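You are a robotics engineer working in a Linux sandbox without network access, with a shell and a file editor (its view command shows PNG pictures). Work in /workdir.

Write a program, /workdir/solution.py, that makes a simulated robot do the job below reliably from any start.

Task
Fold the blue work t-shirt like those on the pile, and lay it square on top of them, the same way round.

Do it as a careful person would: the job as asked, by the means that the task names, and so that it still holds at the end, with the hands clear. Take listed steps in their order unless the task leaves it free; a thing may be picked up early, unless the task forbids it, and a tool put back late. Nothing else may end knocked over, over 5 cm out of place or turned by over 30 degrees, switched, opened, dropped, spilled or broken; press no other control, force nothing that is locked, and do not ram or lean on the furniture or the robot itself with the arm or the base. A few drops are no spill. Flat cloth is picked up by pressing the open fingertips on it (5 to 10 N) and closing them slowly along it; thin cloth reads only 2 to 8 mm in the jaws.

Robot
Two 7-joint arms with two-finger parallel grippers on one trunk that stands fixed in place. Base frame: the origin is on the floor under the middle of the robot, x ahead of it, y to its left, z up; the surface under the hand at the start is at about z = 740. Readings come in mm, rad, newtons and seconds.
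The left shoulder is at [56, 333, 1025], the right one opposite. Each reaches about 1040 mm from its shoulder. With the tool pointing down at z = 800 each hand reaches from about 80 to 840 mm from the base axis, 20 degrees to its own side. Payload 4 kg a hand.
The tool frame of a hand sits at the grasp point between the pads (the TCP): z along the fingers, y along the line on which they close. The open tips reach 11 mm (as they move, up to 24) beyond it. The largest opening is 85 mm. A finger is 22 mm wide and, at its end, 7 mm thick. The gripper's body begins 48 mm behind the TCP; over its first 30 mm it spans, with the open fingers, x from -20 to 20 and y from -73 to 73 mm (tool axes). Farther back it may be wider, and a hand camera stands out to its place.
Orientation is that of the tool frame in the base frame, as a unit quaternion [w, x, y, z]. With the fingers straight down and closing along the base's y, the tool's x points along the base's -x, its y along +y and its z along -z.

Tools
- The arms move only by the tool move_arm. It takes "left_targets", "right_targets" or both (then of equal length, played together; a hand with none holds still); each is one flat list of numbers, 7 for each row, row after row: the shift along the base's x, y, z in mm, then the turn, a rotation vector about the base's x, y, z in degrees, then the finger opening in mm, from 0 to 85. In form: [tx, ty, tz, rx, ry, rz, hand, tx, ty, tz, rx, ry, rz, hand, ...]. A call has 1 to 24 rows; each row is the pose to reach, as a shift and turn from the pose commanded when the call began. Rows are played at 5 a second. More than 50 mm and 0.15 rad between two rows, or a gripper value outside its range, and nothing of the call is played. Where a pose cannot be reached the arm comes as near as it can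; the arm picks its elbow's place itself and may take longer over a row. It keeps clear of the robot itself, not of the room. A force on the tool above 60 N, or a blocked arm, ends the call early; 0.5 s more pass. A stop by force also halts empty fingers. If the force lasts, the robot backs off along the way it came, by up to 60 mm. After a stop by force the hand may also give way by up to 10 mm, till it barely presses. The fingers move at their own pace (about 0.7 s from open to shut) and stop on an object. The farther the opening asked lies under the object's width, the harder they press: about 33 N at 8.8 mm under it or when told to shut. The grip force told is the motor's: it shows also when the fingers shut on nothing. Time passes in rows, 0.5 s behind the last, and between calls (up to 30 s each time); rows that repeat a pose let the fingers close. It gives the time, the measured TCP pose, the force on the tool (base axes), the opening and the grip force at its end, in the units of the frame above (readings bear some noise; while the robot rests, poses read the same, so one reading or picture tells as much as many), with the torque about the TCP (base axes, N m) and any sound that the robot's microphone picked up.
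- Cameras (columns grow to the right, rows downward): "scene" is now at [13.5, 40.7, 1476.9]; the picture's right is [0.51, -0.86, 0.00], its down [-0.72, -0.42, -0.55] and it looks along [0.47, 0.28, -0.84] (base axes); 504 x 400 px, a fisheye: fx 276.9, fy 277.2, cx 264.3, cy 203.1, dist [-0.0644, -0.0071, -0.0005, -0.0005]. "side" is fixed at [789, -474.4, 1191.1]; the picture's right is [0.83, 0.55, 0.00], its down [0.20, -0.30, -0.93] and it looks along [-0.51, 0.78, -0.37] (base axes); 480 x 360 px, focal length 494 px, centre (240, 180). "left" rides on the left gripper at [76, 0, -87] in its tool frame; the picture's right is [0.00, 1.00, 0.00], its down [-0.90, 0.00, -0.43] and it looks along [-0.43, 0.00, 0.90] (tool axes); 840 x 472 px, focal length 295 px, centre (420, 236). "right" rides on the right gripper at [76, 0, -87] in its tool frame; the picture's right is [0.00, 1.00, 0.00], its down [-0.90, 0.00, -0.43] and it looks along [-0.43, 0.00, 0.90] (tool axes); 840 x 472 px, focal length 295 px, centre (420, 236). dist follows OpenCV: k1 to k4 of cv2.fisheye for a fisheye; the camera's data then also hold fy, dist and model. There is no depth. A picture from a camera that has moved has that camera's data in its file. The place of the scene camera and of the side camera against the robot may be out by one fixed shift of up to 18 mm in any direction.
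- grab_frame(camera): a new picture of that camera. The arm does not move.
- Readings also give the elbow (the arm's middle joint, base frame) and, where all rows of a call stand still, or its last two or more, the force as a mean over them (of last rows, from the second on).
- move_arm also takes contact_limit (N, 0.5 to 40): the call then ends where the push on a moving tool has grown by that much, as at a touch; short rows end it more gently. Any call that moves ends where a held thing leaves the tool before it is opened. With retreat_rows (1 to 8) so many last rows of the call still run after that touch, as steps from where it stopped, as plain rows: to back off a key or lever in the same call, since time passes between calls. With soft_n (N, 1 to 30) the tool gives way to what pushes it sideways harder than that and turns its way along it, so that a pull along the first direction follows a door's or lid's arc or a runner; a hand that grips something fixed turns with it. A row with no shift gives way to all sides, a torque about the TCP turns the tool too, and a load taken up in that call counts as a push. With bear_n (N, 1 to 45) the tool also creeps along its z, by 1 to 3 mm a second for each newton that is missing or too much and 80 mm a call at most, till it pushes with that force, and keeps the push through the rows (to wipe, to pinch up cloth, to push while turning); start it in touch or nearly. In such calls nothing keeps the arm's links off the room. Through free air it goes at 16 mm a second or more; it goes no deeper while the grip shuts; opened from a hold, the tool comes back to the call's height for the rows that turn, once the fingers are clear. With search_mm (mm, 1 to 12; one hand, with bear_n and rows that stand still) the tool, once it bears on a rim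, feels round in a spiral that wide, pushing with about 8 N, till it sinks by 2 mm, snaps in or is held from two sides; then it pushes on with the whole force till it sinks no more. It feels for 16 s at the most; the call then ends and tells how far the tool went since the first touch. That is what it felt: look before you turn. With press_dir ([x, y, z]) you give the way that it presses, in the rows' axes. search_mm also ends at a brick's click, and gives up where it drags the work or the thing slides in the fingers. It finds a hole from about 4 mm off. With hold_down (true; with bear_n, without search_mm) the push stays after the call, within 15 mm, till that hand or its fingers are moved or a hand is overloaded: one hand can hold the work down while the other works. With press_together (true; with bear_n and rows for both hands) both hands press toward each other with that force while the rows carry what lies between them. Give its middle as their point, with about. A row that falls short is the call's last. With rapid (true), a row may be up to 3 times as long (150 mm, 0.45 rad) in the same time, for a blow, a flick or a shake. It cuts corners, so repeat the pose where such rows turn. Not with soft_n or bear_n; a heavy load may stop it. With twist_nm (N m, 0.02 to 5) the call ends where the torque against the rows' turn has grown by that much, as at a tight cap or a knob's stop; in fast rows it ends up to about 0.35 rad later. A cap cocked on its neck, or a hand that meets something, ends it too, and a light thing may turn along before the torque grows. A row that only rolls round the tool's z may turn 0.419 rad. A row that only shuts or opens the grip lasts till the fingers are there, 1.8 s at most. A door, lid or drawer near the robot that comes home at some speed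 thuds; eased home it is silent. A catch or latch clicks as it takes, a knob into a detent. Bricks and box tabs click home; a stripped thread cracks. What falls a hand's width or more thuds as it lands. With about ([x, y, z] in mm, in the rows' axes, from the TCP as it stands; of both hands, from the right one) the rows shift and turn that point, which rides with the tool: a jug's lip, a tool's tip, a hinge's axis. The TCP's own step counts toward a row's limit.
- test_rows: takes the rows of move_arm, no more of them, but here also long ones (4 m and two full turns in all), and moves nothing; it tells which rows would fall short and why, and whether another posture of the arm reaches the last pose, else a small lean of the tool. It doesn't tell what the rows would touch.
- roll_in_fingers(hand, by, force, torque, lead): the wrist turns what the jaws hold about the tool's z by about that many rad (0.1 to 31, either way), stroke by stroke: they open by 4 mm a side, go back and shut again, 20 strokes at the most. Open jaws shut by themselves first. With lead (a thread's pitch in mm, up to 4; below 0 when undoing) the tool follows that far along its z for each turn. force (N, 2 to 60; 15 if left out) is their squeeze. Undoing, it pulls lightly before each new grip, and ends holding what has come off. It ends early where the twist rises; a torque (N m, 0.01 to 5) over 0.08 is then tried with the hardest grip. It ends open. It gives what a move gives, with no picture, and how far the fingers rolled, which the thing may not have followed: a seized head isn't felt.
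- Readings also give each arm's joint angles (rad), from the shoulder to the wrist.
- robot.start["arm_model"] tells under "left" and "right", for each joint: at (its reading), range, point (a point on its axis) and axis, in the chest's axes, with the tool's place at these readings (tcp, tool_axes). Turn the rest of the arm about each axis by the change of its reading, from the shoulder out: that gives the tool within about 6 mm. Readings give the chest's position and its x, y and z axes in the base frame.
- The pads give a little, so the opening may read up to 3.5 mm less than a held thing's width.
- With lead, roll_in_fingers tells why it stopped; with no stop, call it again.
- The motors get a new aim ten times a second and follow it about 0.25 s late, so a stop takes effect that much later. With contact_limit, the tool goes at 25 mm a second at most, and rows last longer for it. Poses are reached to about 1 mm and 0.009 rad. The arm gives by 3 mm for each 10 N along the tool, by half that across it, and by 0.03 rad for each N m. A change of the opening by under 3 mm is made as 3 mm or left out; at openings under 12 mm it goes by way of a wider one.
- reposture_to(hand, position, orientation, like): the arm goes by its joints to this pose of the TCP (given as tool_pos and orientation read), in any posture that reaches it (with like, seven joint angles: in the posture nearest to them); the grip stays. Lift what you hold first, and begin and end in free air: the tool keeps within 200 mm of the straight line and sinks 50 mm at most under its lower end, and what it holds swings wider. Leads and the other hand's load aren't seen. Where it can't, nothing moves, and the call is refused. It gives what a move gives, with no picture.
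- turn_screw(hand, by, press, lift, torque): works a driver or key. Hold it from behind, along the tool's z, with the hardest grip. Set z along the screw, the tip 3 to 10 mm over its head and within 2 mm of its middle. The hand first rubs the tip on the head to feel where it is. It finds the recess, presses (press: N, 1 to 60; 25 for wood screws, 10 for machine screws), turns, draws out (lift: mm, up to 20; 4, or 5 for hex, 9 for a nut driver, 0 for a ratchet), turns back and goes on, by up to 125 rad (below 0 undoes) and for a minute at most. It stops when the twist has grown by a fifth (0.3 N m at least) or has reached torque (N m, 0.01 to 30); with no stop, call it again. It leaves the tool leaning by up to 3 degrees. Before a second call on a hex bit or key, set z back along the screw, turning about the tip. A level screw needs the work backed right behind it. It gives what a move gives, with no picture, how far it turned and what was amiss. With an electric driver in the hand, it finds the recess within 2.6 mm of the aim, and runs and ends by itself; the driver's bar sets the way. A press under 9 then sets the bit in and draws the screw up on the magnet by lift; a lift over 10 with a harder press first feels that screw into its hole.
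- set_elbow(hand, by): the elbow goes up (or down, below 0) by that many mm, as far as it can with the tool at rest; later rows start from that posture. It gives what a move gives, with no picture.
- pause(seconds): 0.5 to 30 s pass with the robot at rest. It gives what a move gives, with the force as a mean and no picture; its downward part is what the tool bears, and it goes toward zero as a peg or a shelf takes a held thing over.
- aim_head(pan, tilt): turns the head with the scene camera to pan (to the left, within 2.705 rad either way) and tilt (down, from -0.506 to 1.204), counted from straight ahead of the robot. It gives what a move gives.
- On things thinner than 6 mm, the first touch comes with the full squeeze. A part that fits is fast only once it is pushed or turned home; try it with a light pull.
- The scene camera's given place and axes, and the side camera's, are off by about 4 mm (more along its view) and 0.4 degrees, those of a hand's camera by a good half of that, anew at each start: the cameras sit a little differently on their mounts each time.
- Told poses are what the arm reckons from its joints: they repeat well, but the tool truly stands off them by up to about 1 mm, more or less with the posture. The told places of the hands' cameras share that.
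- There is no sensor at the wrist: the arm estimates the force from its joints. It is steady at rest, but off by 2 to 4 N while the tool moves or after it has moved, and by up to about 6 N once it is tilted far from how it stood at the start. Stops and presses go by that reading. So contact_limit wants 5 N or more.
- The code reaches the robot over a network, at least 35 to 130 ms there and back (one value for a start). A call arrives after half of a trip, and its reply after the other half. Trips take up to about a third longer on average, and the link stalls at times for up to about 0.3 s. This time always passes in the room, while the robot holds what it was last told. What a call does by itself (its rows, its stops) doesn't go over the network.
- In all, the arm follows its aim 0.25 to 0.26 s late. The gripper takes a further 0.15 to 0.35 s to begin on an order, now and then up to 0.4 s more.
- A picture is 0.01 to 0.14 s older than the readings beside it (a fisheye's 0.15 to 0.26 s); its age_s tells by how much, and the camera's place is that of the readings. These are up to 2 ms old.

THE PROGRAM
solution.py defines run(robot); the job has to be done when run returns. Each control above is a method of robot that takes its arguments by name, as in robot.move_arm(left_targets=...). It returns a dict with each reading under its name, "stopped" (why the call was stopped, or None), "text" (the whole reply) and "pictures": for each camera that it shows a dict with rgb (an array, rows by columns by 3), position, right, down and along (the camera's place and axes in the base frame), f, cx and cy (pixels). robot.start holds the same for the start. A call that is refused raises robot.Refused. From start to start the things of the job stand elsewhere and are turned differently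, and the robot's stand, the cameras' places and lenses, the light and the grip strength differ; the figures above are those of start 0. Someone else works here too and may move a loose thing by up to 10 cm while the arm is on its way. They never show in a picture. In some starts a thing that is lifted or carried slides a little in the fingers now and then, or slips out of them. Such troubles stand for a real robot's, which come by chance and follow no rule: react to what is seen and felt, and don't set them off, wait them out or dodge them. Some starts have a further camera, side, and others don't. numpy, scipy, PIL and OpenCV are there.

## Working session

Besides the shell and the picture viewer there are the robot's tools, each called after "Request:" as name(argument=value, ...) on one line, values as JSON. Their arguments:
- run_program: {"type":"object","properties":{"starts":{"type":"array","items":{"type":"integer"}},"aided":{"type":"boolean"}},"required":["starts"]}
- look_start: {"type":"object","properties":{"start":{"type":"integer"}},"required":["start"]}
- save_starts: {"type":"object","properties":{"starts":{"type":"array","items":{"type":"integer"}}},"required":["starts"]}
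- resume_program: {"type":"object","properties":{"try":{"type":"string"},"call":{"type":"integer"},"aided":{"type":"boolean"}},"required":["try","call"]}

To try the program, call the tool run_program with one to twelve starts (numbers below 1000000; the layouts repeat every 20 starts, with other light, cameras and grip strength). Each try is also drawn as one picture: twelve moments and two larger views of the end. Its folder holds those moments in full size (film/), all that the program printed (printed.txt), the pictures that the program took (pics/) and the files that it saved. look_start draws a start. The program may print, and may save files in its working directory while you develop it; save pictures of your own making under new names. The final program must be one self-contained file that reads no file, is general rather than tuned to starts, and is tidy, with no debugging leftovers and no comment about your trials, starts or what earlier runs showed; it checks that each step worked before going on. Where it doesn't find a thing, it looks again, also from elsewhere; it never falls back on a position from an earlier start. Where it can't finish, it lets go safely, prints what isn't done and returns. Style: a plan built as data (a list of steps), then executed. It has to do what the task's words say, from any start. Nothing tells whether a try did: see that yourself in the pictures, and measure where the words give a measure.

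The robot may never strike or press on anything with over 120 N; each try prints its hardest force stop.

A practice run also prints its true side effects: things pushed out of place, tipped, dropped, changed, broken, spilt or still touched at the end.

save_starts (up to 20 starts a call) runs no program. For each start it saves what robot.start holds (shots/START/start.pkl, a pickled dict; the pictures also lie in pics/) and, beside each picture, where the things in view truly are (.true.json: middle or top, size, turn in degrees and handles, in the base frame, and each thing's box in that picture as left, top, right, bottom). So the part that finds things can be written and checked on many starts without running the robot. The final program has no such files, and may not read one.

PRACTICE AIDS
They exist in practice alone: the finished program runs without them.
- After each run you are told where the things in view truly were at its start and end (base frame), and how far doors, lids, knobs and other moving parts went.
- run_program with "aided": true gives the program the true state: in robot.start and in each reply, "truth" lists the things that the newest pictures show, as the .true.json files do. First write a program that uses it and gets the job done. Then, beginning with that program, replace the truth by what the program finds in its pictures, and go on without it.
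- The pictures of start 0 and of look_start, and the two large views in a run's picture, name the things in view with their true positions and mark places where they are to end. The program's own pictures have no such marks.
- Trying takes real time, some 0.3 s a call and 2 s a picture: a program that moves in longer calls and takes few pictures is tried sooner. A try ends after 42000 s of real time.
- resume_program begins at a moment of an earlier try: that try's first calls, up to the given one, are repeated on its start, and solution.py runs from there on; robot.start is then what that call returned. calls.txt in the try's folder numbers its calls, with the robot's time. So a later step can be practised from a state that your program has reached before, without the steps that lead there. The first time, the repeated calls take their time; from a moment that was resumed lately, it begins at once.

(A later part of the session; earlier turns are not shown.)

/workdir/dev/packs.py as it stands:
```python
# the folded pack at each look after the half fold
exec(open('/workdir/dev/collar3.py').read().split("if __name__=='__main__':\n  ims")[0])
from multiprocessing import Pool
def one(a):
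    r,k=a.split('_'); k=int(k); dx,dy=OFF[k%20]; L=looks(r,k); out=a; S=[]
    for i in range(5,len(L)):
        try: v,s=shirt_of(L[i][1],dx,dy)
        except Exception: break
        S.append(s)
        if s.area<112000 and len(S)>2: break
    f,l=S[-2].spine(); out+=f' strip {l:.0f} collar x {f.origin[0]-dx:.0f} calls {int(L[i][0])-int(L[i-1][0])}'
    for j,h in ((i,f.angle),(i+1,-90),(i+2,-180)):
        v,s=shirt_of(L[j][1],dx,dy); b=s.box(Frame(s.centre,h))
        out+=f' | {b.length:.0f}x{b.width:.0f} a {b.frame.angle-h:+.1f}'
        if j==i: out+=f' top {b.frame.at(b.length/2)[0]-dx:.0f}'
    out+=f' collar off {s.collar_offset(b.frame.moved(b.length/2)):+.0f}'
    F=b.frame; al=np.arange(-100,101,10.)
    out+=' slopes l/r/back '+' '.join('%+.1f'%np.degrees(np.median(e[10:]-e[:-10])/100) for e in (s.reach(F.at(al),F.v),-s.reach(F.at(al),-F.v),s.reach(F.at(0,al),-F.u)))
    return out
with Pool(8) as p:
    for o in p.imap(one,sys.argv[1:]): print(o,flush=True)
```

Request:
run_program(starts=[220,229,239,231,226,212,205,208,235,224,203,217], aided=true)

```text
start 220: the program ran to its end; ended at 421 s after 216 calls; force stops 0; side effects: none; picture: runs/054_start220/film.png
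truly, at the start (base frame, mm): blue work t-shirt middle [571.0, 43.0, 777.0], its own corners (two of the hem, then the upper outer ends) [[466.0, 22.0, 742.0], [571.0, 77.0, 742.0], [502.0, 172.0, 741.0], [513.0, -3.0, 741.0]], the middle of its top edge [696.0, 124.0, 742.0], 14% lying open; folded blue t-shirt middle [481.0, -352.0, 769.0], turned -89.0 degrees; folded blue t-shirt middle [498.0, -347.0, 749.0], turned -91.0 degrees; brush pot middle [636.0, 495.0, 765.0], turned -90.0 degrees; pot brush middle [734.0, 505.0, 802.0], turned -90.0 degrees; red towel middle [482.0, 597.0, 767.0], its own corners [[453.0, 618.0, 745.0], [409.0, 495.0, 745.0], [559.0, 553.0, 768.0], [577.0, 715.0, 741.0]], 25% lying open
truly, at the end (base frame, mm): blue work t-shirt middle [457.0, -346.0, 793.0], its own corners (two of the hem, then the upper outer ends) [[617.0, -285.0, 790.0], [616.0, -440.0, 785.0], [515.0, -407.0, 794.0], [523.0, -293.0, 796.0]], the middle of its top edge [633.0, -340.0, 781.0], 26% lying open; red towel middle [482.0, 597.0, 767.0], its own corners [[453.0, 618.0, 745.0], [409.0, 495.0, 745.0], [559.0, 553.0, 768.0], [577.0, 715.0, 741.0]], 25% lying open; steel tray middle [447.0, 587.0, 752.0], turned -90.0 degrees; pot funnel middle [620.0, 673.0, 762.0], turned -90.0 degrees; pot strainer middle [620.0, 591.0, 760.0], turned -90.0 degrees

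start 229: the program ran to its end; ended at 359 s after 170 calls; force stops 0; side effects: none; picture: runs/054_start229/film.png
truly, at the start (base frame, mm): blue work t-shirt middle [423.0, 28.0, 777.0], its own corners (two of the hem, then the upper outer ends) [[323.0, -9.0, 742.0], [418.0, 61.0, 742.0], [335.0, 144.0, 741.0], [373.0, -27.0, 741.0]], the middle of its top edge [534.0, 127.0, 742.0], 14% lying open; folded blue t-shirt middle [381.0, -452.0, 769.0], turned -89.0 degrees; folded blue t-shirt middle [398.0, -447.0, 749.0], turned -91.0 degrees; pot brush middle [634.0, 405.0, 802.0], turned -90.0 degrees
truly, at the end (base frame, mm): blue work t-shirt middle [372.0, -459.0, 792.0], its own corners (two of the hem, then the upper outer ends) [[534.0, -359.0, 784.0], [518.0, -578.0, 784.0], [446.0, -514.0, 794.0], [426.0, -417.0, 794.0]], the middle of its top edge [540.0, -459.0, 782.0], 27% lying open; red towel middle [383.0, 497.0, 767.0], its own corners [[353.0, 518.0, 745.0], [309.0, 395.0, 745.0], [459.0, 453.0, 768.0], [477.0, 614.0, 741.0]], 25% lying open; pot funnel middle [520.0, 573.0, 762.0], turned -90.0 degrees; steel tray middle [347.0, 487.0, 752.0], turned -90.0 degrees; pot strainer middle [520.0, 491.0, 760.0], turned -90.0 degrees; pot brush middle [634.0, 405.0, 802.0], turned -90.0 degrees; dust lid middle [608.0, 487.0, 750.0], turned -90.0 degrees; brush pot middle [536.0, 395.0, 765.0], turned -90.0 degrees

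start 239: the program ran to its end; ended at 429 s after 214 calls; force stops 0; side effects: tee pile was pushed out of place; picture: runs/054_start239/film.png
truly, at the start (base frame, mm): blue work t-shirt middle [469.0, -403.0, 777.0], its own corners (two of the hem, then the upper outer ends) [[364.0, -421.0, 742.0], [470.0, -369.0, 742.0], [403.0, -272.0, 741.0], [409.0, -448.0, 741.0]], the middle of its top edge [595.0, -326.0, 742.0], 14% lying open; pot brush middle [634.0, 55.0, 802.0], turned -90.0 degrees; brush pot middle [536.0, 45.0, 765.0], turned -90.0 degrees; brush block middle [634.0, 55.0, 753.0], turned -90.0 degrees; pot strainer middle [520.0, 141.0, 760.0], turned -90.0 degrees; brush pot leaflet middle [791.0, 72.0, 873.0], turned -90.0 degrees; dust lid middle [608.0, 137.0, 750.0], turned -90.0 degrees; red towel middle [383.0, 147.0, 767.0], its own corners [[353.0, 168.0, 745.0], [309.0, 45.0, 745.0], [459.0, 103.0, 768.0], [477.0, 264.0, 741.0]], 25% lying open; pot funnel middle [520.0, 223.0, 762.0], turned -90.0 degrees; steel tray middle [347.0, 137.0, 752.0], turned -90.0 degrees
truly, at the end (base frame, mm): blue work t-shirt middle [363.0, -615.0, 794.0], its own corners (two of the hem, then the upper outer ends) [[511.0, -529.0, 789.0], [516.0, -704.0, 783.0], [436.0, -687.0, 802.0], [424.0, -557.0, 795.0]], the middle of its top edge [527.0, -613.0, 781.0], 25% lying open

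start 231: the program ran to its end; ended at 291 s after 146 calls; force stops 0; side effects: none; picture: runs/054_start231/film.png
truly, at the start (base frame, mm): blue work t-shirt middle [570.0, 46.0, 777.0], its own corners (two of the hem, then the upper outer ends) [[464.0, 48.0, 742.0], [578.0, 79.0, 742.0], [531.0, 187.0, 741.0], [503.0, 13.0, 741.0]], the middle of its top edge [709.0, 98.0, 742.0], 14% lying open; folded blue t-shirt middle [481.0, -352.0, 769.0], turned -89.0 degrees; folded blue t-shirt middle [498.0, -347.0, 749.0], turned -91.0 degrees; brush pot middle [636.0, 495.0, 765.0], turned -90.0 degrees; red towel middle [483.0, 597.0, 767.0], its own corners [[453.0, 618.0, 745.0], [409.0, 495.0, 745.0], [559.0, 553.0, 768.0], [577.0, 714.0, 741.0]], 25% lying open; steel tray middle [447.0, 587.0, 752.0], turned -90.0 degrees; pot brush middle [734.0, 505.0, 802.0], turned -90.0 degrees; pot strainer middle [620.0, 591.0, 760.0], turned -90.0 degrees
truly, at the end (base frame, mm): blue work t-shirt middle [624.0, 123.0, 750.0], its own corners (two of the hem, then the upper outer ends) [[371.0, -96.0, 744.0], [339.0, 366.0, 749.0], [714.0, 349.0, 741.0], [696.0, -72.0, 745.0]], the middle of its top edge [855.0, 106.0, 745.0], 68% lying open; folded blue t-shirt middle [481.0, -352.0, 769.0], turned -89.0 degrees; folded blue t-shirt middle [498.0, -347.0, 749.0], turned -91.0 degrees; red towel middle [483.0, 597.0, 767.0], its own corners [[453.0, 618.0, 745.0], [409.0, 495.0, 745.0], [559.0, 553.0, 768.0], [577.0, 714.0, 741.0]], 25% lying open; steel tray middle [447.0, 587.0, 752.0], turned -90.0 degrees; pot funnel middle [620.0, 673.0, 762.0], turned -90.0 degrees; pot strainer middle [620.0, 591.0, 760.0], turned -90.0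 degrees

start 226: the program ran to its end; ended at 449 s after 217 calls; force stops 0; side effects: tee pile was pushed out of place; picture: runs/054_start226/film.png
truly, at the start (base frame, mm): blue work t-shirt middle [579.0, -406.0, 777.0], its own corners (two of the hem, then the upper outer ends) [[477.0, -437.0, 742.0], [576.0, -373.0, 742.0], [498.0, -284.0, 741.0], [525.0, -458.0, 741.0]], the middle of its top edge [695.0, -314.0, 742.0], 14% lying open; brush pot middle [586.0, 45.0, 765.0], turned -90.0 degrees; pot brush middle [684.0, 55.0, 802.0], turned -90.0 degrees; red towel middle [433.0, 147.0, 767.0], its own corners [[403.0, 168.0, 745.0], [359.0, 45.0, 745.0], [509.0, 103.0, 768.0], [527.0, 264.0, 741.0]], 25% lying open; steel tray middle [397.0, 137.0, 752.0], turned -90.0 degrees; pot strainer middle [570.0, 141.0, 760.0], turned -90.0 degrees; brush block middle [684.0, 55.0, 753.0], turned -90.0 degrees; dust lid middle [658.0, 137.0, 750.0], turned -90.0 degrees
truly, at the end (base frame, mm): blue work t-shirt middle [410.0, -605.0, 792.0], its own corners (two of the hem, then the upper outer ends) [[511.0, -573.0, 781.0], [516.0, -711.0, 782.0], [510.0, -707.0, 792.0], [513.0, -548.0, 782.0]], the middle of its top edge [611.0, -605.0, 787.0], 29% lying open

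start 212: the program ran to its end; ended at 369 s after 183 calls; force stops 0; side effects: none; picture: runs/054_start212/film.png
truly, at the start (base frame, mm): blue work t-shirt middle [497.0, 15.0, 777.0], its own corners (two of the hem, then the upper outer ends) [[391.0, 18.0, 742.0], [505.0, 48.0, 742.0], [459.0, 156.0, 741.0], [430.0, -17.0, 741.0]], the middle of its top edge [637.0, 66.0, 742.0], 14% lying open; folded blue t-shirt middle [481.0, -452.0, 769.0], turned -89.0 degrees; folded blue t-shirt middle [498.0, -447.0, 749.0], turned -91.0 degrees; brush pot middle [636.0, 395.0, 765.0], turned -90.0 degrees
truly, at the end (base frame, mm): blue work t-shirt middle [473.0, -440.0, 792.0], its own corners (two of the hem, then the upper outer ends) [[559.0, -397.0, 781.0], [566.0, -492.0, 783.0], [594.0, -490.0, 780.0], [541.0, -361.0, 798.0]], the middle of its top edge [671.0, -424.0, 770.0], 30% lying open; red towel middle [482.0, 497.0, 767.0], its own corners [[453.0, 518.0, 745.0], [409.0, 395.0, 745.0], [559.0, 453.0, 768.0], [577.0, 615.0, 741.0]], 25% lying open; steel tray middle [447.0, 487.0, 752.0], turned -90.0 degrees; pot funnel middle [620.0, 573.0, 762.0], turned -90.0 degrees; pot strainer middle [620.0, 491.0, 760.0], turned -90.0 degrees

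start 205: the program ran to its end; ended at 355 s after 172 calls; force stops 0; side effects: none; picture: runs/054_start205/film.png
truly, at the start (base frame, mm): blue work t-shirt middle [483.0, 57.0, 777.0], its own corners (two of the hem, then the upper outer ends) [[392.0, 1.0, 742.0], [472.0, 88.0, 742.0], [374.0, 154.0, 741.0], [444.0, -7.0, 741.0]], the middle of its top edge [572.0, 175.0, 742.0], 14% lying open; pot brush middle [634.0, 405.0, 802.0], turned -90.0 degrees; brush pot middle [536.0, 395.0, 765.0], turned -90.0 degrees; brush block middle [634.0, 405.0, 753.0], turned -90.0 degrees; pot strainer middle [520.0, 491.0, 760.0], turned -90.0 degrees; red towel middle [382.0, 497.0, 767.0], its own corners [[353.0, 518.0, 745.0], [309.0, 395.0, 745.0], [459.0, 453.0, 768.0], [477.0, 615.0, 741.0]], 25% lying open; dust lid middle [608.0, 487.0, 750.0], turned -90.0 degrees; brush pot leaflet middle [791.0, 422.0, 873.0], turned -90.0 degrees; steel tray middle [347.0, 487.0, 752.0], turned -90.0 degrees; pot funnel middle [520.0, 573.0, 762.0], turned -90.0 degrees
truly, at the end (base frame, mm): blue work t-shirt middle [359.0, -448.0, 793.0], its own corners (two of the hem, then the upper outer ends) [[501.0, -415.0, 800.0], [502.0, -533.0, 784.0], [410.0, -487.0, 787.0], [404.0, -404.0, 800.0]], the middle of its top edge [527.0, -446.0, 784.0], 26% lying open; red towel middle [382.0, 497.0, 767.0], its own corners [[353.0, 518.0, 745.0], [309.0, 395.0, 745.0], [459.0, 453.0, 768.0], [477.0, 615.0, 741.0]], 25% lying open; pot funnel middle [520.0, 573.0, 762.0], turned -90.0 degrees; steel tray middle [347.0, 487.0, 752.0], turned -90.0 degrees; pot strainer middle [520.0, 491.0, 760.0], turned -90.0 degrees; pot brush middle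 [634.0, 405.0, 802.0], turned -90.0 degrees; dust lid middle [608.0, 487.0, 750.0], turned -90.0 degrees; brush pot middle [536.0, 395.0, 765.0], turned -90.0 degrees

start 208: the program ran to its end; ended at 393 s after 201 calls; force stops 0; side effects: none; picture: runs/054_start208/film.png
truly, at the start (base frame, mm): blue work t-shirt middle [604.0, 127.0, 777.0], its own corners (two of the hem, then the upper outer ends) [[511.0, 75.0, 742.0], [593.0, 160.0, 742.0], [498.0, 229.0, 741.0], [563.0, 65.0, 741.0]], the middle of its top edge [697.0, 243.0, 742.0], 14% lying open; brush pot middle [636.0, 495.0, 765.0], turned -90.0 degrees; pot brush middle [734.0, 505.0, 802.0], turned -90.0 degrees; red towel middle [483.0, 597.0, 767.0], its own corners [[453.0, 618.0, 745.0], [409.0, 495.0, 745.0], [559.0, 553.0, 768.0], [577.0, 714.0, 741.0]], 25% lying open; pot strainer middle [620.0, 591.0, 760.0], turned -90.0 degrees; steel tray middle [447.0, 587.0, 752.0], turned -90.0 degrees; brush block middle [734.0, 505.0, 753.0], turned -90.0 degrees; dust lid middle [708.0, 587.0, 750.0], turned -90.0 degrees; pot funnel middle [620.0, 673.0, 762.0], turned -90.0 degrees; folded blue t-shirt middle [481.0, -352.0, 769.0], turned -89.0 degrees; folded blue t-shirt middle [498.0, -347.0, 749.0], turned -91.0 degrees; brush pot leaflet middle [891.0, 522.0, 873.0], turned -90.0 degrees
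truly, at the end (base frame, mm): blue work t-shirt middle [462.0, -362.0, 792.0], its own corners (two of the hem, then the upper outer ends) [[600.0, -329.0, 782.0], [576.0, -441.0, 784.0], [529.0, -427.0, 802.0], [562.0, -305.0, 789.0]], the middle of its top edge [654.0, -368.0, 781.0], 29% lying open; red towel middle [483.0, 597.0, 767.0], its own corners [[453.0, 618.0, 745.0], [409.0, 495.0, 745.0], [559.0, 553.0, 768.0], [577.0, 714.0, 741.0]], 25% lying open; steel tray middle [447.0, 587.0, 752.0], turned -90.0 degrees; pot funnel middle [620.0, 673.0, 762.0], turned -90.0 degrees; pot strainer middle [620.0, 591.0, 760.0], turned -90.0 degrees

start 235: the program ran to its end; ended at 452 s after 210 calls; force stops 0; side effects: tee pile was pushed out of place; picture: runs/054_start235/film.png
truly, at the start (base frame, mm): blue work t-shirt middle [611.0, -512.0, 777.0], its own corners (two of the hem, then the upper outer ends) [[508.0, -539.0, 742.0], [610.0, -478.0, 742.0], [536.0, -387.0, 741.0], [556.0, -562.0, 741.0]], the middle of its top edge [732.0, -425.0, 742.0], 14% lying open; steel tray middle [497.0, 37.0, 752.0], turned -90.0 degrees; red towel middle [533.0, 47.0, 767.0], its own corners [[503.0, 68.0, 745.0], [459.0, -55.0, 745.0], [609.0, 3.0, 768.0], [627.0, 164.0, 741.0]], 25% lying open; pot strainer middle [670.0, 41.0, 760.0], turned -90.0 degrees; brush pot middle [686.0, -55.0, 765.0], turned -90.0 degrees; pot funnel middle [670.0, 123.0, 762.0], turned -90.0 degrees; pot brush middle [784.0, -45.0, 802.0], turned -90.0 degrees
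truly, at the end (base frame, mm): blue work t-shirt middle [500.0, -588.0, 794.0], its own corners (two of the hem, then the upper outer ends) [[597.0, -535.0, 782.0], [628.0, -649.0, 783.0], [567.0, -674.0, 804.0], [597.0, -531.0, 784.0]], the middle of its top edge [699.0, -588.0, 781.0], 29% lying open

start 224: the program ran to its end; ended at 392 s after 198 calls; force stops 0; side effects: none; picture: runs/054_start224/film.png
truly, at the start (base frame, mm): blue work t-shirt middle [431.0, -21.0, 777.0], its own corners (two of the hem, then the upper outer ends) [[344.0, -82.0, 742.0], [418.0, 11.0, 742.0], [317.0, 70.0, 741.0], [397.0, -86.0, 741.0]], the middle of its top edge [513.0, 103.0, 742.0], 14% lying open; folded blue t-shirt middle [381.0, -452.0, 769.0], turned -89.0 degrees; folded blue t-shirt middle [398.0, -447.0, 749.0], turned -91.0 degrees; pot brush middle [634.0, 405.0, 802.0], turned -90.0 degrees; brush pot middle [536.0, 395.0, 765.0], turned -90.0 degrees
truly, at the end (base frame, mm): blue work t-shirt middle [370.0, -441.0, 792.0], its own corners (two of the hem, then the upper outer ends) [[488.0, -374.0, 783.0], [516.0, -516.0, 784.0], [462.0, -531.0, 789.0], [428.0, -391.0, 802.0]], the middle of its top edge [558.0, -434.0, 782.0], 29% lying open; red towel middle [383.0, 497.0, 767.0], its own corners [[353.0, 518.0, 745.0], [309.0, 395.0, 745.0], [459.0, 453.0, 768.0], [477.0, 614.0, 741.0]], 25% lying open; pot funnel middle [520.0, 573.0, 762.0], turned -90.0 degrees; steel tray middle [347.0, 487.0, 752.0], turned -90.0 degrees; pot strainer middle [520.0, 491.0, 760.0], turned -90.0 degrees; pot brush middle [634.0, 405.0, 802.0], turned -90.0 degrees; dust lid middle [608.0, 487.0, 750.0], turned -90.0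 degrees; brush pot middle [536.0, 395.0, 765.0], turned -90.0 degrees

start 203: the program ran to its end; ended at 360 s after 173 calls; force stops 0; side effects: none; picture: runs/054_start203/film.png
truly, at the start (base frame, mm): blue work t-shirt middle [559.0, -32.0, 777.0], its own corners (two of the hem, then the upper outer ends) [[462.0, -76.0, 742.0], [552.0, 1.0, 742.0], [463.0, 78.0, 741.0], [512.0, -90.0, 741.0]], the middle of its top edge [662.0, 74.0, 742.0], 14% lying open
truly, at the end (base frame, mm): blue work t-shirt middle [467.0, -455.0, 793.0], its own corners (two of the hem, then the upper outer ends) [[604.0, -422.0, 781.0], [608.0, -560.0, 784.0], [541.0, -527.0, 792.0], [549.0, -419.0, 793.0]], the middle of its top edge [650.0, -466.0, 781.0], 28% lying open; red towel middle [482.0, 497.0, 767.0], its own corners [[453.0, 518.0, 745.0], [409.0, 395.0, 745.0], [559.0, 453.0, 768.0], [577.0, 615.0, 741.0]], 25% lying open; steel tray middle [447.0, 487.0, 752.0], turned -90.0 degrees; pot funnel middle [620.0, 573.0, 762.0], turned -90.0 degrees; pot strainer middle [620.0, 491.0, 760.0], turned -90.0 degrees

start 217: the program ran to its end; ended at 385 s after 182 calls; force stops 0; side effects: none; picture: runs/054_start217/film.png
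truly, at the start (base frame, mm): blue work t-shirt middle [537.0, 91.0, 777.0], its own corners (two of the hem, then the upper outer ends) [[431.0, 79.0, 742.0], [541.0, 125.0, 742.0], [480.0, 226.0, 741.0], [475.0, 50.0, 741.0]], the middle of its top edge [668.0, 161.0, 742.0], 14% lying open; folded blue t-shirt middle [481.0, -352.0, 769.0], turned -89.0 degrees; folded blue t-shirt middle [498.0, -347.0, 749.0], turned -91.0 degrees
truly, at the end (base frame, mm): blue work t-shirt middle [585.0, 62.0, 756.0], its own corners (two of the hem, then the upper outer ends) [[375.0, -46.0, 747.0], [649.0, -44.0, 747.0], [711.0, 42.0, 751.0], [587.0, -10.0, 754.0]], the middle of its top edge [727.0, -67.0, 742.0], 27% lying open; pot brush middle [734.0, 505.0, 802.0], turned -90.0 degrees; brush pot middle [636.0, 495.0, 765.0], turned -90.0 degrees; brush block middle [734.0, 505.0, 753.0], turned -90.0 degrees; brush pot leaflet middle [891.0, 522.0, 873.0], turned -90.0 degrees; dust lid middle [708.0, 587.0, 750.0], turned -90.0 degrees; pot strainer middle [620.0, 591.0, 760.0], turned -90.0 degrees
```

```bash
cd /workdir; for k in 220 229 239 231 226 212 205 208 235 224 203 217; do f=runs/054_start$k/log.txt; echo "== $(head -1 $f)"; grep -h "\.take_edges\]\|shorten.pinch" $f | awk '{n=$2; s=""; for(i=1;i<=NF;i++) if($i=="w") s=s"/"$(i+1); if (s !~ /\/[3-6][0-9]\./) printf "%s%s ", substr(n,2,6), s}'; echo; grep -h "^##\|trouble\|done" $f | sed 's/np.float64//g' | tr '\n' ';'; echo; done
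```

```text
== variant 220 {'LAYS': (16, 60)}
lay_ou/2.9/4.1 lay_ou/0.0/4.1 lay_ou/0.0 lay_ou/2.9 lay_ou/2.4 fold_i/0.0/1.7 fold_i/6.0/2.4 fold_i/6.7 lay_on/7.9/7.7 
## uneven 16.2;## uneven 15.4;## pack 328.0 256.0;## pack after 328.0 256.0;## collar 14.9 goal -17.1 ('slide', 125) ((360.0), (272.0));## collar 8.1 goal 0 ('slide', 125) ((360.0), (265.0));## collar end 8.1 ((360.0), (265.0));done;
== variant 229 {}
lay_ou/3.2/3.6 fold_i/6.4/7.6 lay_on/7.1/7.1 
## uneven 25.1;## pack 335.0 248.0;## pack after 335.0 248.0;## collar 4.3 goal -27.7 ('slide', 125) ((356.0), (285.0));## collar -3.8 goal 0 ('slide', 125) ((356.0), (284.0));## collar end -3.8 ((356.0), (284.0));not done: an edge of the shirt lies 26 mm off the pile's;
== variant 239 {'METHOD': ('pinch', 75)}
lay_ou/2.9/3.2 fold_i/4.1/6.7 lay_on/7.2/7.5 
## uneven 16.2;## pack 346.0 252.0;## pack after 346.0 252.0;## collar -3.6 goal 28.4 ('pinch', 75) ((360.0), (269.0));## collar 11.5 goal 0 ('pinch', 75) ((364.0), (268.0));## collar end 19.7 ((363.0), (267.0));done;
== variant 231 {'SHORT': 55, 'ROT': 5}
lay_ou/3.6/5.6 lay_ou/3.6 lay_ou/2.0/3.6 lay_ou/0.0 lay_ou/0.0 lay_ou/0.0/2.8 lay_ou/0.0 lay_ou/0.0 lay_ou/0.0 lay_ou/0.0/2.8 lay_ou/0.0 lay_ou/0.0 
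## uneven 48.8;trouble: the cloth did not come into the fingers;trouble: the cloth did not come into the fingers;trouble: the cloth did not come into the fingers;not done: lay it out face down; fold in the sleeves; bring the hem on to the table; fold in the lower sides; draw the side seams straight; tuck in what sticks out; fold it in half; bring it to length; turn it round on the table; bring the pile within reach; lay the shirt on the pile; bring the collar to the middle; check how it lies;
== variant 226 {'SHORT': 55, 'ROT': -5, 'METHOD': ('pinch', 75)}
lay_ou/3.2/4.0 lay_ou/3.6 fold_i/7.2/3.6 shorte/1.4/8.3 shorte/3.2 lay_on/7.9/9.4 
## uneven 12.4;## pack 362.0 250.0;## pack after 364.0 252.0;## collar -19.6 goal 0 ('pinch', 75) ((386.0), (283.0));## collar -14.2 goal 0 ('pinch', 75) ((386.0), (283.0));## collar end -8.6 ((391.0), (283.0));done;
== variant 212 {'SHORT': 60, 'HEM_YAW': 0, 'ROT': 5, 'METHOD': ('slide', 70)}
lay_ou/3.2/3.6 lay_ou/2.8/3.6 fold_i/4.8/7.6 lay_on/8.0/8.8 lay_on/7.6 
## uneven 13.3;## pack 363.0 257.0;## pack after 363.0 257.0;## collar 23.7 goal 0 ('slide', 70) ((382.0), (288.0));## collar 14.0 goal 0 ('slide', 70) ((381.0), (280.0));## collar end 12.6 ((379.0), (279.0));done;
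== variant 205 {'METHOD': ('slide', 70)}
lay_ou/8.0/3.1 lay_ou/2.4/3.1 fold_i/6.6/8.0 lay_on/7.3/8.0 
## uneven 14.5;## pack 330.0 249.0;## pack after 330.0 249.0;## collar 15.2 goal -16.8 ('slide', 70) ((361.0), (271.0));## collar 5.9 goal 0 ('slide', 70) ((358.0), (271.0));## collar end 5.9 ((358.0), (271.0));done;
== variant 208 {'SHORT': 50, 'HEM_YAW': 0, 'HEM_INSET': 45, 'ROT': -6}
lay_ou/1.9/3.1 lay_ou/1.9 fold_i/4.3/6.7 fold_i/4.3 shorte/5.5/1.9 shorte/5.3 lay_on/7.2/7.7 
## uneven 20.2;## pack 375.0 251.0;## pack after 350.0 254.0;## collar -19.6 goal 0 ('slide', 125) ((378.0), (287.0));## collar -17.7 goal 0 ('slide', 125) ((376.0), (286.0));## collar end -13.7 ((378.0), (286.0));done;
== variant 235 {'SHORT': 60, 'HEM_INSET': 45, 'METHOD': ('slide', 100)}
lay_ou/3.5/3.5 lay_ou/3.1 fold_i/6.2/3.9 fold_i/6.2 shorte/1.6/6.2 shorte/2.3 lay_on/8.2/8.2 
## uneven 6.5;## pack 372.0 246.0;## pack after 352.0 252.0;## collar 17.3 goal -14.7 ('slide', 100) ((384.0), (284.0));## collar 3.5 goal 0 ('slide', 100) ((386.0), (280.0));## collar end 3.5 ((386.0), (280.0));done;
== variant 224 {'SHORT': 50, 'HEM_YAW': -45, 'HEM_INSET': 50, 'ROT': 5, 'METHOD': ('slide', 100)}
lay_ou/3.6/3.9 lay_ou/3.6 fold_i/8.1/7.5 shorte/6.9/3.3 shorte/3.9 lay_on/9.3/8.4 
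## uneven 14.2;## pack 370.0 260.0;## pack after 350.0 260.0;## collar 35.4 goal 0 ('slide', 100) ((376.0), (292.0));## collar 25.5 goal 0 ('slide', 100) ((374.0), (291.0));## collar end 17.8 ((372.0), (291.0));done;
== variant 203 {'ASIDE': 35}
lay_ou/3.2/2.7 lay_ou/3.2/2.7 fold_i/7.1/4.8 fold_i/4.8 lay_on/7.7/8.0 
## uneven 18.1;## pack 342.0 259.0;## pack after 342.0 259.0;## collar 7.7 goal -24.3 ('slide', 125) ((371.0), (281.0));## collar -4.1 goal 0 ('slide', 125) ((369.0), (278.0));## collar end -4.1 ((369.0), (278.0));done;
== variant 217 {'ASIDE': -35, 'METHOD': ('pinch', 75)}
lay_ou/2.7/3.1 lay_ou/2.7/3.1 fold_i/3.1/1.7 fold_i/0.0 fold_i/6.1 fold_i/3.7 
## uneven 13.2;## pack 344.0 261.0;## pack after 344.0 261.0;trouble: an arm did not get through (54 mm short);trouble: an arm did not get through (56 mm short);trouble: an arm did not get through (56 mm short);not done: lay the shirt on the pile; bring the collar to the middle; check how it lies;
```

```bash
cd /workdir; PAD=1 python3 dev/looks.py 054 7 275 231:4:11 217:4:18; cp v/m.png v/a.png
```

```text
(no output)
```

View /workdir/v/a.png

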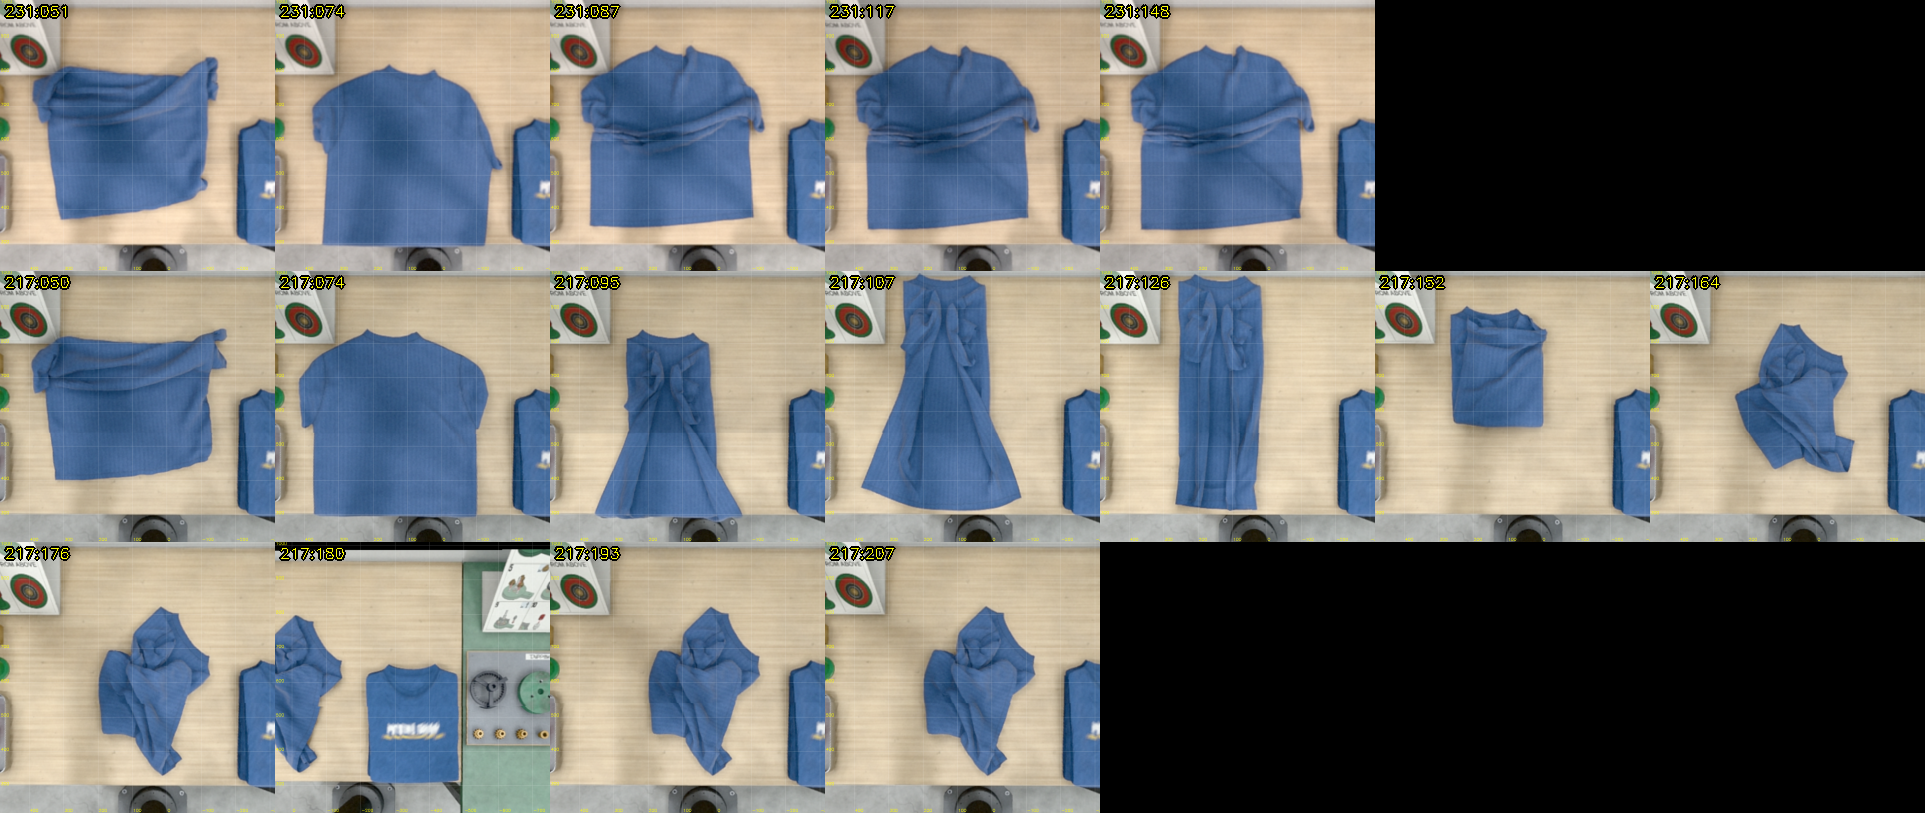

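```bash
cd /workdir; sed -n '/step: lay it out/,$p' runs/054_start231/log.txt | grep "take_edges\|draw_hem\|trouble" | sed 's/real [0-9]* //' | cut -c1-190 | head -52; grep "feel_height" runs/054_start231/log.txt | cut -c1-150
```

```text
42 [take_edges.set_down] t 101.7  | l [405, 299, 861] lean 0 F [-0.3, -0.3, 0.4] w 48.8 g 0.0 | r [488, -94, 860] lean 0 F [-1.4, 1.1, -0.3] w 47.6 g 0.2
45 [take_edges.set_down] t 104.2  | l [405, 300, 753] lean 4 F [-0.3, -0.5, 0.3] w 48.8 g 0.0 | r [488, -94, 751] lean 4 F [0.7, 0.5, 1.1] w 47.6 g 0.0
46 [take_edges.set_down] t 105.5  | l [405, 300, 745] lean 4 F [-0.7, -0.1, 1.8] w 48.8 g 0.1 | r [488, -94, 743] lean 4 F [-1.5, 0.7, -0.1] w 47.6 g 0.0
47 [lay_out.take_edges] t 117.3  | l [407, 298, 744] lean 4 F [0.0, -3.4, 6.9] w 3.6 g 11.6 | r [489, -91, 744] lean 4 F [-1.6, 1.1, 6.9] w 5.6 g 21.7
48 [lay_out.take_edges] t 118.6  | l [406, 300, 747] lean 4 F [0.6, -2.7, -0.8] w 3.6 g 11.4
66 [draw_hem_up.slide] t 152.3  | l [583, 316, 736] lean 0 F [-3.0, 0.1, 5.9] w 71.2 g 1.9 | r [630, -33, 737] lean 0 F [-3.0, 0.2, 5.2] w 69.6 g 1.7
67 [draw_hem_up.slide] t 153.4  | l [583, 316, 825] lean 0 F [-0.3, -0.9, 0.3] w 70.4 g 0.1 | r [631, -33, 823] lean 0 F [0.6, 0.3, 1.1] w 69.2 g 0.1
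72 [take_edges.set_down] t 162.8  | l [386, 348, 863] lean 1 F [0.2, 0.3, 0.9] w 47.2 g 0.0 | r [411, -87, 862] lean 0 F [-0.7, 1.1, 1.1] w 48.0 g 0.1
75 [take_edges.set_down] t 164.9  | l [387, 348, 753] lean 4 F [-0.4, 0.0, 0.9] w 47.2 g 0.0 | r [411, -87, 752] lean 4 F [-1.2, -0.6, 0.2] w 48.0 g 0.1
76 [take_edges.set_down] t 166.1  | l [387, 348, 749] lean 4 F [0.1, -0.4, 1.2] w 47.2 g 0.0 | r [411, -86, 743] lean 4 F [0.8, -0.7, 0.2] w 48.0 g 0.1
77 [lay_out.take_edges] t 174.2  | l [388, 349, 745] lean 4 F [1.1, 0.2, 6.4] w 2.0 g 13.7 | r [412, -85, 744] lean 4 F [0.3, -0.8, 6.6] w 3.6 g 35.7
78 [lay_out.take_edges] t 176.5  | l [388, 349, 744] lean 4 F [0.0, -0.8, 1.5] w 48.0 g 0.1
79 [take_edges.set_down] t 177.5  | l [387, 348, 792] lean 4 F [0.3, 0.0, 0.5] w 48.0 g 0.1
80 [take_edges.set_down] t 179.0  | l [387, 342, 750] lean 2 F [0.0, 0.8, 1.3] w 60.0 g 0.0
81 [take_edges.set_down] t 180.3  | l [387, 342, 746] lean 2 F [-0.1, -0.2, 2.0] w 60.0 g 0.1
82 [lay_out.take_edges] t 182.6  | l [387, 342, 744] lean 2 F [-0.1, -0.8, 3.6] w 0.0 g 28.7
83 [lay_out.take_edges] t 184.2  | l [387, 342, 744] lean 2 F [-0.2, -0.6, 0.0] w 48.4 g 0.0
84 [take_edges.set_down] t 185.3  | l [387, 342, 794] lean 2 F [-0.8, -0.6, -1.1] w 48.4 g 0.0
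85 [take_edges.set_down] t 186.8  | l [388, 336, 748] lean 1 F [-1.0, 0.1, 1.6] w 72.4 g 0.1
86 [take_edges.set_down] t 188.1  | l [388, 336, 744] lean 1 F [-0.2, -0.2, 2.2] w 72.4 g 0.2
87 [lay_out.take_edges] t 190.3  | l [388, 336, 748] lean 1 F [0.1, 0.0, 2.5] w 0.0 g 28.5
88 [lay_out.take_edges] t 191.8  | l [388, 336, 748] lean 1 F [0.1, 0.0, 2.5] w 48.4 g 0.1
trouble: the cloth did not come into the fingers
98 [take_edges.set_down] t 208.6  | l [378, 343, 865] lean 0 F [-0.2, 0.6, 0.3] w 47.2 g 0.0 | r [409, -88, 863] lean 1 F [-1.3, 0.3, 0.0] w 48.0 g 0.1
101 [take_edges.set_down] t 210.6  | l [379, 343, 756] lean 4 F [0.0, 0.0, 0.4] w 47.2 g 0.1 | r [409, -87, 753] lean 4 F [-1.3, 0.1, 0.9] w 48.0 g 0.0
102 [take_edges.set_down] t 211.8  | l [378, 343, 749] lean 4 F [0.7, 0.5, 1.3] w 47.2 g 0.1 | r [408, -87, 745] lean 4 F [1.1, 0.2, 0.4] w 48.0 g 0.1
103 [lay_out.take_edges] t 219.9  | l [379, 343, 744] lean 4 F [-0.7, -0.5, 6.8] w 0.0 g 7.5 | r [409, -87, 744] lean 4 F [-0.1, 0.1, 6.7] w 2.8 g 35.7
104 [lay_out.take_edges] t 221.2  | l [378, 343, 750] lean 4 F [0.1, -0.1, -1.4] w 0.0 g 7.1
105 [lay_out.take_edges] t 222.6  | l [378, 343, 750] lean 4 F [0.1, -0.1, -1.4] w 48.0 g 0.0
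106 [take_edges.set_down] t 223.7  | l [379, 342, 800] lean 4 F [1.1, 0.1, -0.1] w 48.0 g 0.0
107 [take_edges.set_down] t 224.7  | l [379, 336, 749] lean 2 F [-0.4, -0.4, 1.7] w 60.0 g 0.1
108 [take_edges.set_down] t 226.0  | l [378, 336, 746] lean 2 F [0.1, 0.2, 1.2] w 60.0 g 0.0
109 [lay_out.take_edges] t 228.4  | l [378, 337, 745] lean 2 F [0.1, -0.1, 2.5] w 0.0 g 29.1
110 [lay_out.take_edges] t 229.8  | l [378, 336, 744] lean 2 F [-0.2, -0.1, 0.7] w 48.0 g 0.0
111 [take_edges.set_down] t 230.9  | l [378, 336, 795] lean 2 F [-0.5, -0.3, -0.3] w 48.0 g 0.1
112 [take_edges.set_down] t 231.9  | l [379, 330, 749] lean 1 F [-0.4, -1.7, 1.6] w 72.0 g 0.1
113 [take_edges.set_down] t 233.2  | l [379, 330, 745] lean 1 F [0.3, -1.4, 1.8] w 72.0 g 0.0
114 [lay_out.take_edges] t 235.4  | l [379, 330, 749] lean 1 F [1.5, -0.3, 1.1] w 0.0 g 25.4
115 [lay_out.take_edges] t 236.9  | l [379, 330, 749] lean 1 F [1.4, -0.3, 1.1] w 48.4 g 0.2
trouble: the cloth did not come into the fingers
125 [take_edges.set_down] t 254.9  | l [378, 346, 866] lean 0 F [-0.5, 1.6, 0.3] w 48.0 g 0.0 | r [408, -81, 863] lean 1 F [-0.2, 0.2, 0.4] w 48.8 g 0.0
128 [take_edges.set_down] t 256.7  | l [378, 347, 755] lean 4 F [-0.2, -0.6, 0.0] w 48.0 g 0.1 | r [408, -82, 753] lean 4 F [-0.6, -1.0, -0.4] w 48.8 g 0.1
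129 [take_edges.set_down] t 257.9  | l [378, 347, 748] lean 4 F [0.4, 0.4, 1.5] w 48.0 g 0.1 | r [408, -82, 746] lean 4 F [0.3, 0.1, 1.9] w 48.8 g 0.0
130 [lay_out.take_edges] t 264.8  | l [379, 346, 744] lean 4 F [-0.4, -0.2, 7.1] w 0.0 g 29.1 | r [408, -81, 745] lean 4 F [-1.1, -0.4, 6.9] w 2.8 g 15.7
131 [lay_out.take_edges] t 266.9  | l [378, 346, 744] lean 4 F [-0.4, -0.5, 1.4] w 48.4 g 0.0
132 [take_edges.set_down] t 267.9  | l [378, 346, 794] lean 4 F [-1.0, -0.9, -0.2] w 48.4 g 0.0
133 [take_edges.set_down] t 269.0  | l [378, 341, 752] lean 2 F [-0.4, -1.2, 1.2] w 60.4 g 0.0
134 [take_edges.set_down] t 270.2  | l [378, 341, 747] lean 2 F [-1.0, 0.2, 1.2] w 60.4 g 0.0
135 [lay_out.take_edges] t 272.5  | l [378, 340, 747] lean 2 F [0.2, -0.7, 2.1] w 0.0 g 25.8
136 [lay_out.take_edges] t 274.1  | l [378, 340, 748] lean 2 F [0.2, -0.7, 2.2] w 48.8 g 0.0
137 [take_edges.set_down] t 275.3  | l [378, 340, 798] lean 2 F [-0.2, -0.5, -1.4] w 48.8 g 0.1
138 [take_edges.set_down] t 276.9  | l [379, 334, 749] lean 1 F [0.3, -0.4, 1.9] w 72.8 g 0.1
7 [survey.feel_height] real 20 t 24.7  | r [456, -351, 842] lean 0 F [-1.1, -1.2, 0.6] w 36.4 g 0.1
8 [feel_height.touch_down] real 23 t 28.2 TOUCH | r [456, -350, 779] lean 0 F [-0.2, 1.9, -0.7] w 36.4 g 0.1
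9 [survey.feel_height] real 25 t 29.5  | r [457, -350, 778] lean 0 F [-0.9, -1.2, 5.2] w 36.4 g 0.3
18 [survey.feel_height] real 43 t 44.9  | r [450, 315, 770] lean 10 F [0.1, 0.9, -0.1] w 35.6 g 0.1
19 [feel_height.touch_down] real 45 t 47.1 TOUCH | r [449, 316, 745] lean 10 F [1.2, -0.5, 2.8] w 35.6 g 0.3
20 [survey.feel_height] real 46 t 48.3  | r [449, 316, 745] lean 10 F [1.0, -0.8, 4.7] w 36.0 g 0.9
```

```bash
cd /workdir; for r in 054_start217 054_start220 054_start208 054_start229 054_start203 054_start212 047_start191 047_start180; do echo == $r; grep -B1 "turn_round.slide" runs/$r/log.txt | grep -v "^--" | awk 'NR%3!=0' | sed 's/real [0-9]* //; s/ w [0-9.]* g [0-9.]*//g' | cut -c1-170; done; python3 dev/packs.py $(ls -d runs/054_start* | grep -v "231\|217\|226\|208\|235\|224" | sed 's#runs/##; s/_start/_/') 2>&1 | cut -c1-130
```

```text
== 054_start217
130 [slide.set_down] t 276.1  | l [612, 219, 753] lean 0 F [1.3, -0.3, 1.8] | r [808, 45, 761] lean 25 F [-0.1, -1.6, 3.2]
131 [turn_round.slide] t 280.3  | l [639, 168, 749] lean 0 F [1.7, 2.5, 4.7] | r [465, -29, 746] lean 0 F [0.4, 0.1, 5.6]
141 [slide.set_down] t 295.6  | l [584, 167, 754] lean 0 F [0.4, 0.2, 3.0] | r [655, -84, 753] lean 0 F [-0.7, 1.6, 2.1]
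142 [turn_round.slide] t 298.6  | l [600, 144, 752] lean 1 F [1.1, 1.8, 4.7] | r [404, -34, 743] lean 0 F [2.4, -1.8, 3.9]
== 054_start220
167 [slide.set_down] t 330.2  | l [555, 224, 753] lean 0 F [0.1, 1.2, 2.0] | r [761, 62, 758] lean 19 F [1.2, 0.4, 4.8]
168 [turn_round.slide] t 334.5  | l [631, 174, 750] lean 0 F [0.0, 1.9, 5.1] | r [456, -24, 752] lean 1 F [2.1, -0.1, 4.6]
178 [slide.set_down] t 349.1  | l [433, 153, 750] lean 0 F [-0.3, 0.3, 5.9] | r [624, -24, 757] lean 1 F [-0.8, 0.5, 5.1]
179 [turn_round.slide] t 353.3  | l [590, 148, 750] lean 0 F [-1.2, 1.5, 5.9] | r [396, -29, 753] lean 1 F [2.7, -0.9, 5.0]
== 054_start208
142 [slide.set_down] t 292.1  | l [583, 244, 751] lean 0 F [-0.5, 0.3, 4.1] | r [783, 74, 756] lean 23 F [-3.7, 0.6, 3.4]
143 [turn_round.slide] t 296.3  | l [634, 172, 750] lean 0 F [-0.6, 3.3, 5.7] | r [461, -24, 750] lean 0 F [0.7, 0.7, 4.6]
153 [slide.set_down] t 311.2  | l [449, 162, 752] lean 0 F [-0.1, -0.8, 2.0] | r [633, -19, 756] lean 0 F [-2.1, 0.0, 3.5]
154 [turn_round.slide] t 315.4  | l [594, 149, 750] lean 0 F [-0.8, 2.7, 5.5] | r [400, -29, 751] lean 0 F [1.0, 0.7, 4.9]
== 054_start229
121 [slide.set_down] t 263.7  | l [609, 37, 751] lean 1 F [2.6, 0.6, 4.0] | r [785, -156, 755] lean 9 F [-1.1, -0.1, 4.5]
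122 [turn_round.slide] t 268.0  | l [544, 75, 750] lean 1 F [3.9, 2.3, 4.0] | r [371, -123, 753] lean 0 F [2.6, 0.1, 5.2]
132 [slide.set_down] t 283.3  | l [361, 79, 752] lean 1 F [0.5, 0.9, 6.3] | r [541, -109, 750] lean 0 F [0.6, -0.6, 3.4]
133 [turn_round.slide] t 287.5  | l [502, 49, 752] lean 0 F [0.1, 2.2, 2.3] | r [308, -126, 749] lean 0 F [2.9, -0.5, 5.3]
== 054_start203
124 [slide.set_down] t 266.9  | l [614, 134, 751] lean 1 F [-1.7, -0.8, 3.2] | r [808, -43, 755] lean 18 F [-0.1, 0.9, 5.6]
125 [turn_round.slide] t 271.3  | l [636, 70, 750] lean 0 F [-2.4, 3.3, 3.7] | r [461, -128, 750] lean 0 F [3.5, 0.2, 4.6]
135 [slide.set_down] t 288.2  | l [457, 62, 751] lean 0 F [-0.9, 2.1, 4.6] | r [640, -125, 750] lean 1 F [1.5, 0.6, 4.5]
136 [turn_round.slide] t 292.5  | l [596, 43, 750] lean 0 F [-2.7, 3.7, 4.6] | r [403, -131, 749] lean 1 F [4.2, -1.1, 6.0]
== 054_start212
123 [slide.set_down] t 258.9  | l [592, 133, 751] lean 0 F [0.1, -0.3, 4.9] | r [774, -54, 754] lean 13 F [0.2, -0.9, 4.2]
124 [turn_round.slide] t 262.6  | l [639, 69, 749] lean 0 F [-0.2, 1.9, 7.4] | r [466, -128, 749] lean 1 F [3.2, -1.3, 5.9]
134 [slide.set_down] t 277.0  | l [461, 69, 751] lean 0 F [1.1, 0.4, 3.8] | r [643, -116, 751] lean 1 F [-1.3, -1.0, 4.3]
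135 [turn_round.slide] t 281.4  | l [598, 42, 750] lean 0 F [0.1, 1.4, 4.0] | r [406, -134, 750] lean 1 F [3.3, -1.2, 4.6]
== 047_start191
122 [slide.set_down] t 262.9  | l [560, 217, 752] lean 0 F [-0.8, -2.1, 2.7] | r [787, 57, 758] lean 23 F [2.0, -0.4, 2.5]
123 [turn_round.slide] t 267.2  | l [637, 168, 749] lean 0 F [-1.8, 0.2, 5.0] | r [456, -44, 751] lean 0 F [2.7, 0.3, 4.5]
133 [slide.set_down] t 281.6  | l [458, 162, 752] lean 0 F [0.0, -2.2, 2.6] | r [644, -42, 756] lean 0 F [2.7, -0.4, 4.6]
134 [turn_round.slide] t 285.8  | l [598, 144, 749] lean 0 F [-0.9, 0.8, 5.3] | r [386, -37, 746] lean 0 F [2.2, -0.9, 3.0]
== 047_start180
132 [slide.set_down] t 266.5  | l [580, 218, 752] lean 0 F [-1.5, -0.2, 2.1] | r [812, 67, 760] lean 28 F [-0.5, -0.3, 3.5]
133 [turn_round.slide] t 270.7  | l [639, 171, 750] lean 0 F [-3.1, 3.3, 4.1] | r [458, -41, 750] lean 1 F [3.4, -0.8, 3.7]
143 [slide.set_down] t 285.4  | l [462, 167, 751] lean 0 F [-1.7, 0.6, 3.5] | r [651, -31, 754] lean 0 F [-0.2, -0.6, 3.5]
144 [turn_round.slide] t 289.6  | l [598, 144, 750] lean 0 F [-2.9, 2.5, 4.1] | r [389, -38, 752] lean 0 F [2.8, -1.0, 3.8]
054_203 strip 679 collar x 1001 calls 20 | 344x261 a +1.3 top 903 | 346x262 a +2.3 | 352x254 a +2.3 collar off -2 slopes l/r/back 
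054_205 strip 642 collar x 945 calls 18 | 332x250 a +1.0 top 946 | 333x254 a +1.9 | 334x246 a +3.1 collar off -40 slopes l/r/back 
054_212 strip 677 collar x 996 calls 17 | 363x258 a -1.1 top 883 | 366x258 a +1.7 | 367x254 a +3.6 collar off +14 slopes l/r/back 
054_220 strip 686 collar x 968 calls 29 | 330x258 a +0.8 top 844 | 332x256 a +4.6 | 339x253 a +4.6 collar off +0 slopes l/r/back +
054_229 strip 660 collar x 984 calls 19 | 337x248 a +1.7 top 982 | 331x255 a +1.9 | 339x249 a +1.9 collar off +0 slopes l/r/back -
054_239 strip 688 collar x 999 calls 18 | 346x252 a +0.4 top 990 | 351x260 a +0.6 | 350x258 a +3.8 collar off +4 slopes l/r/back -
```

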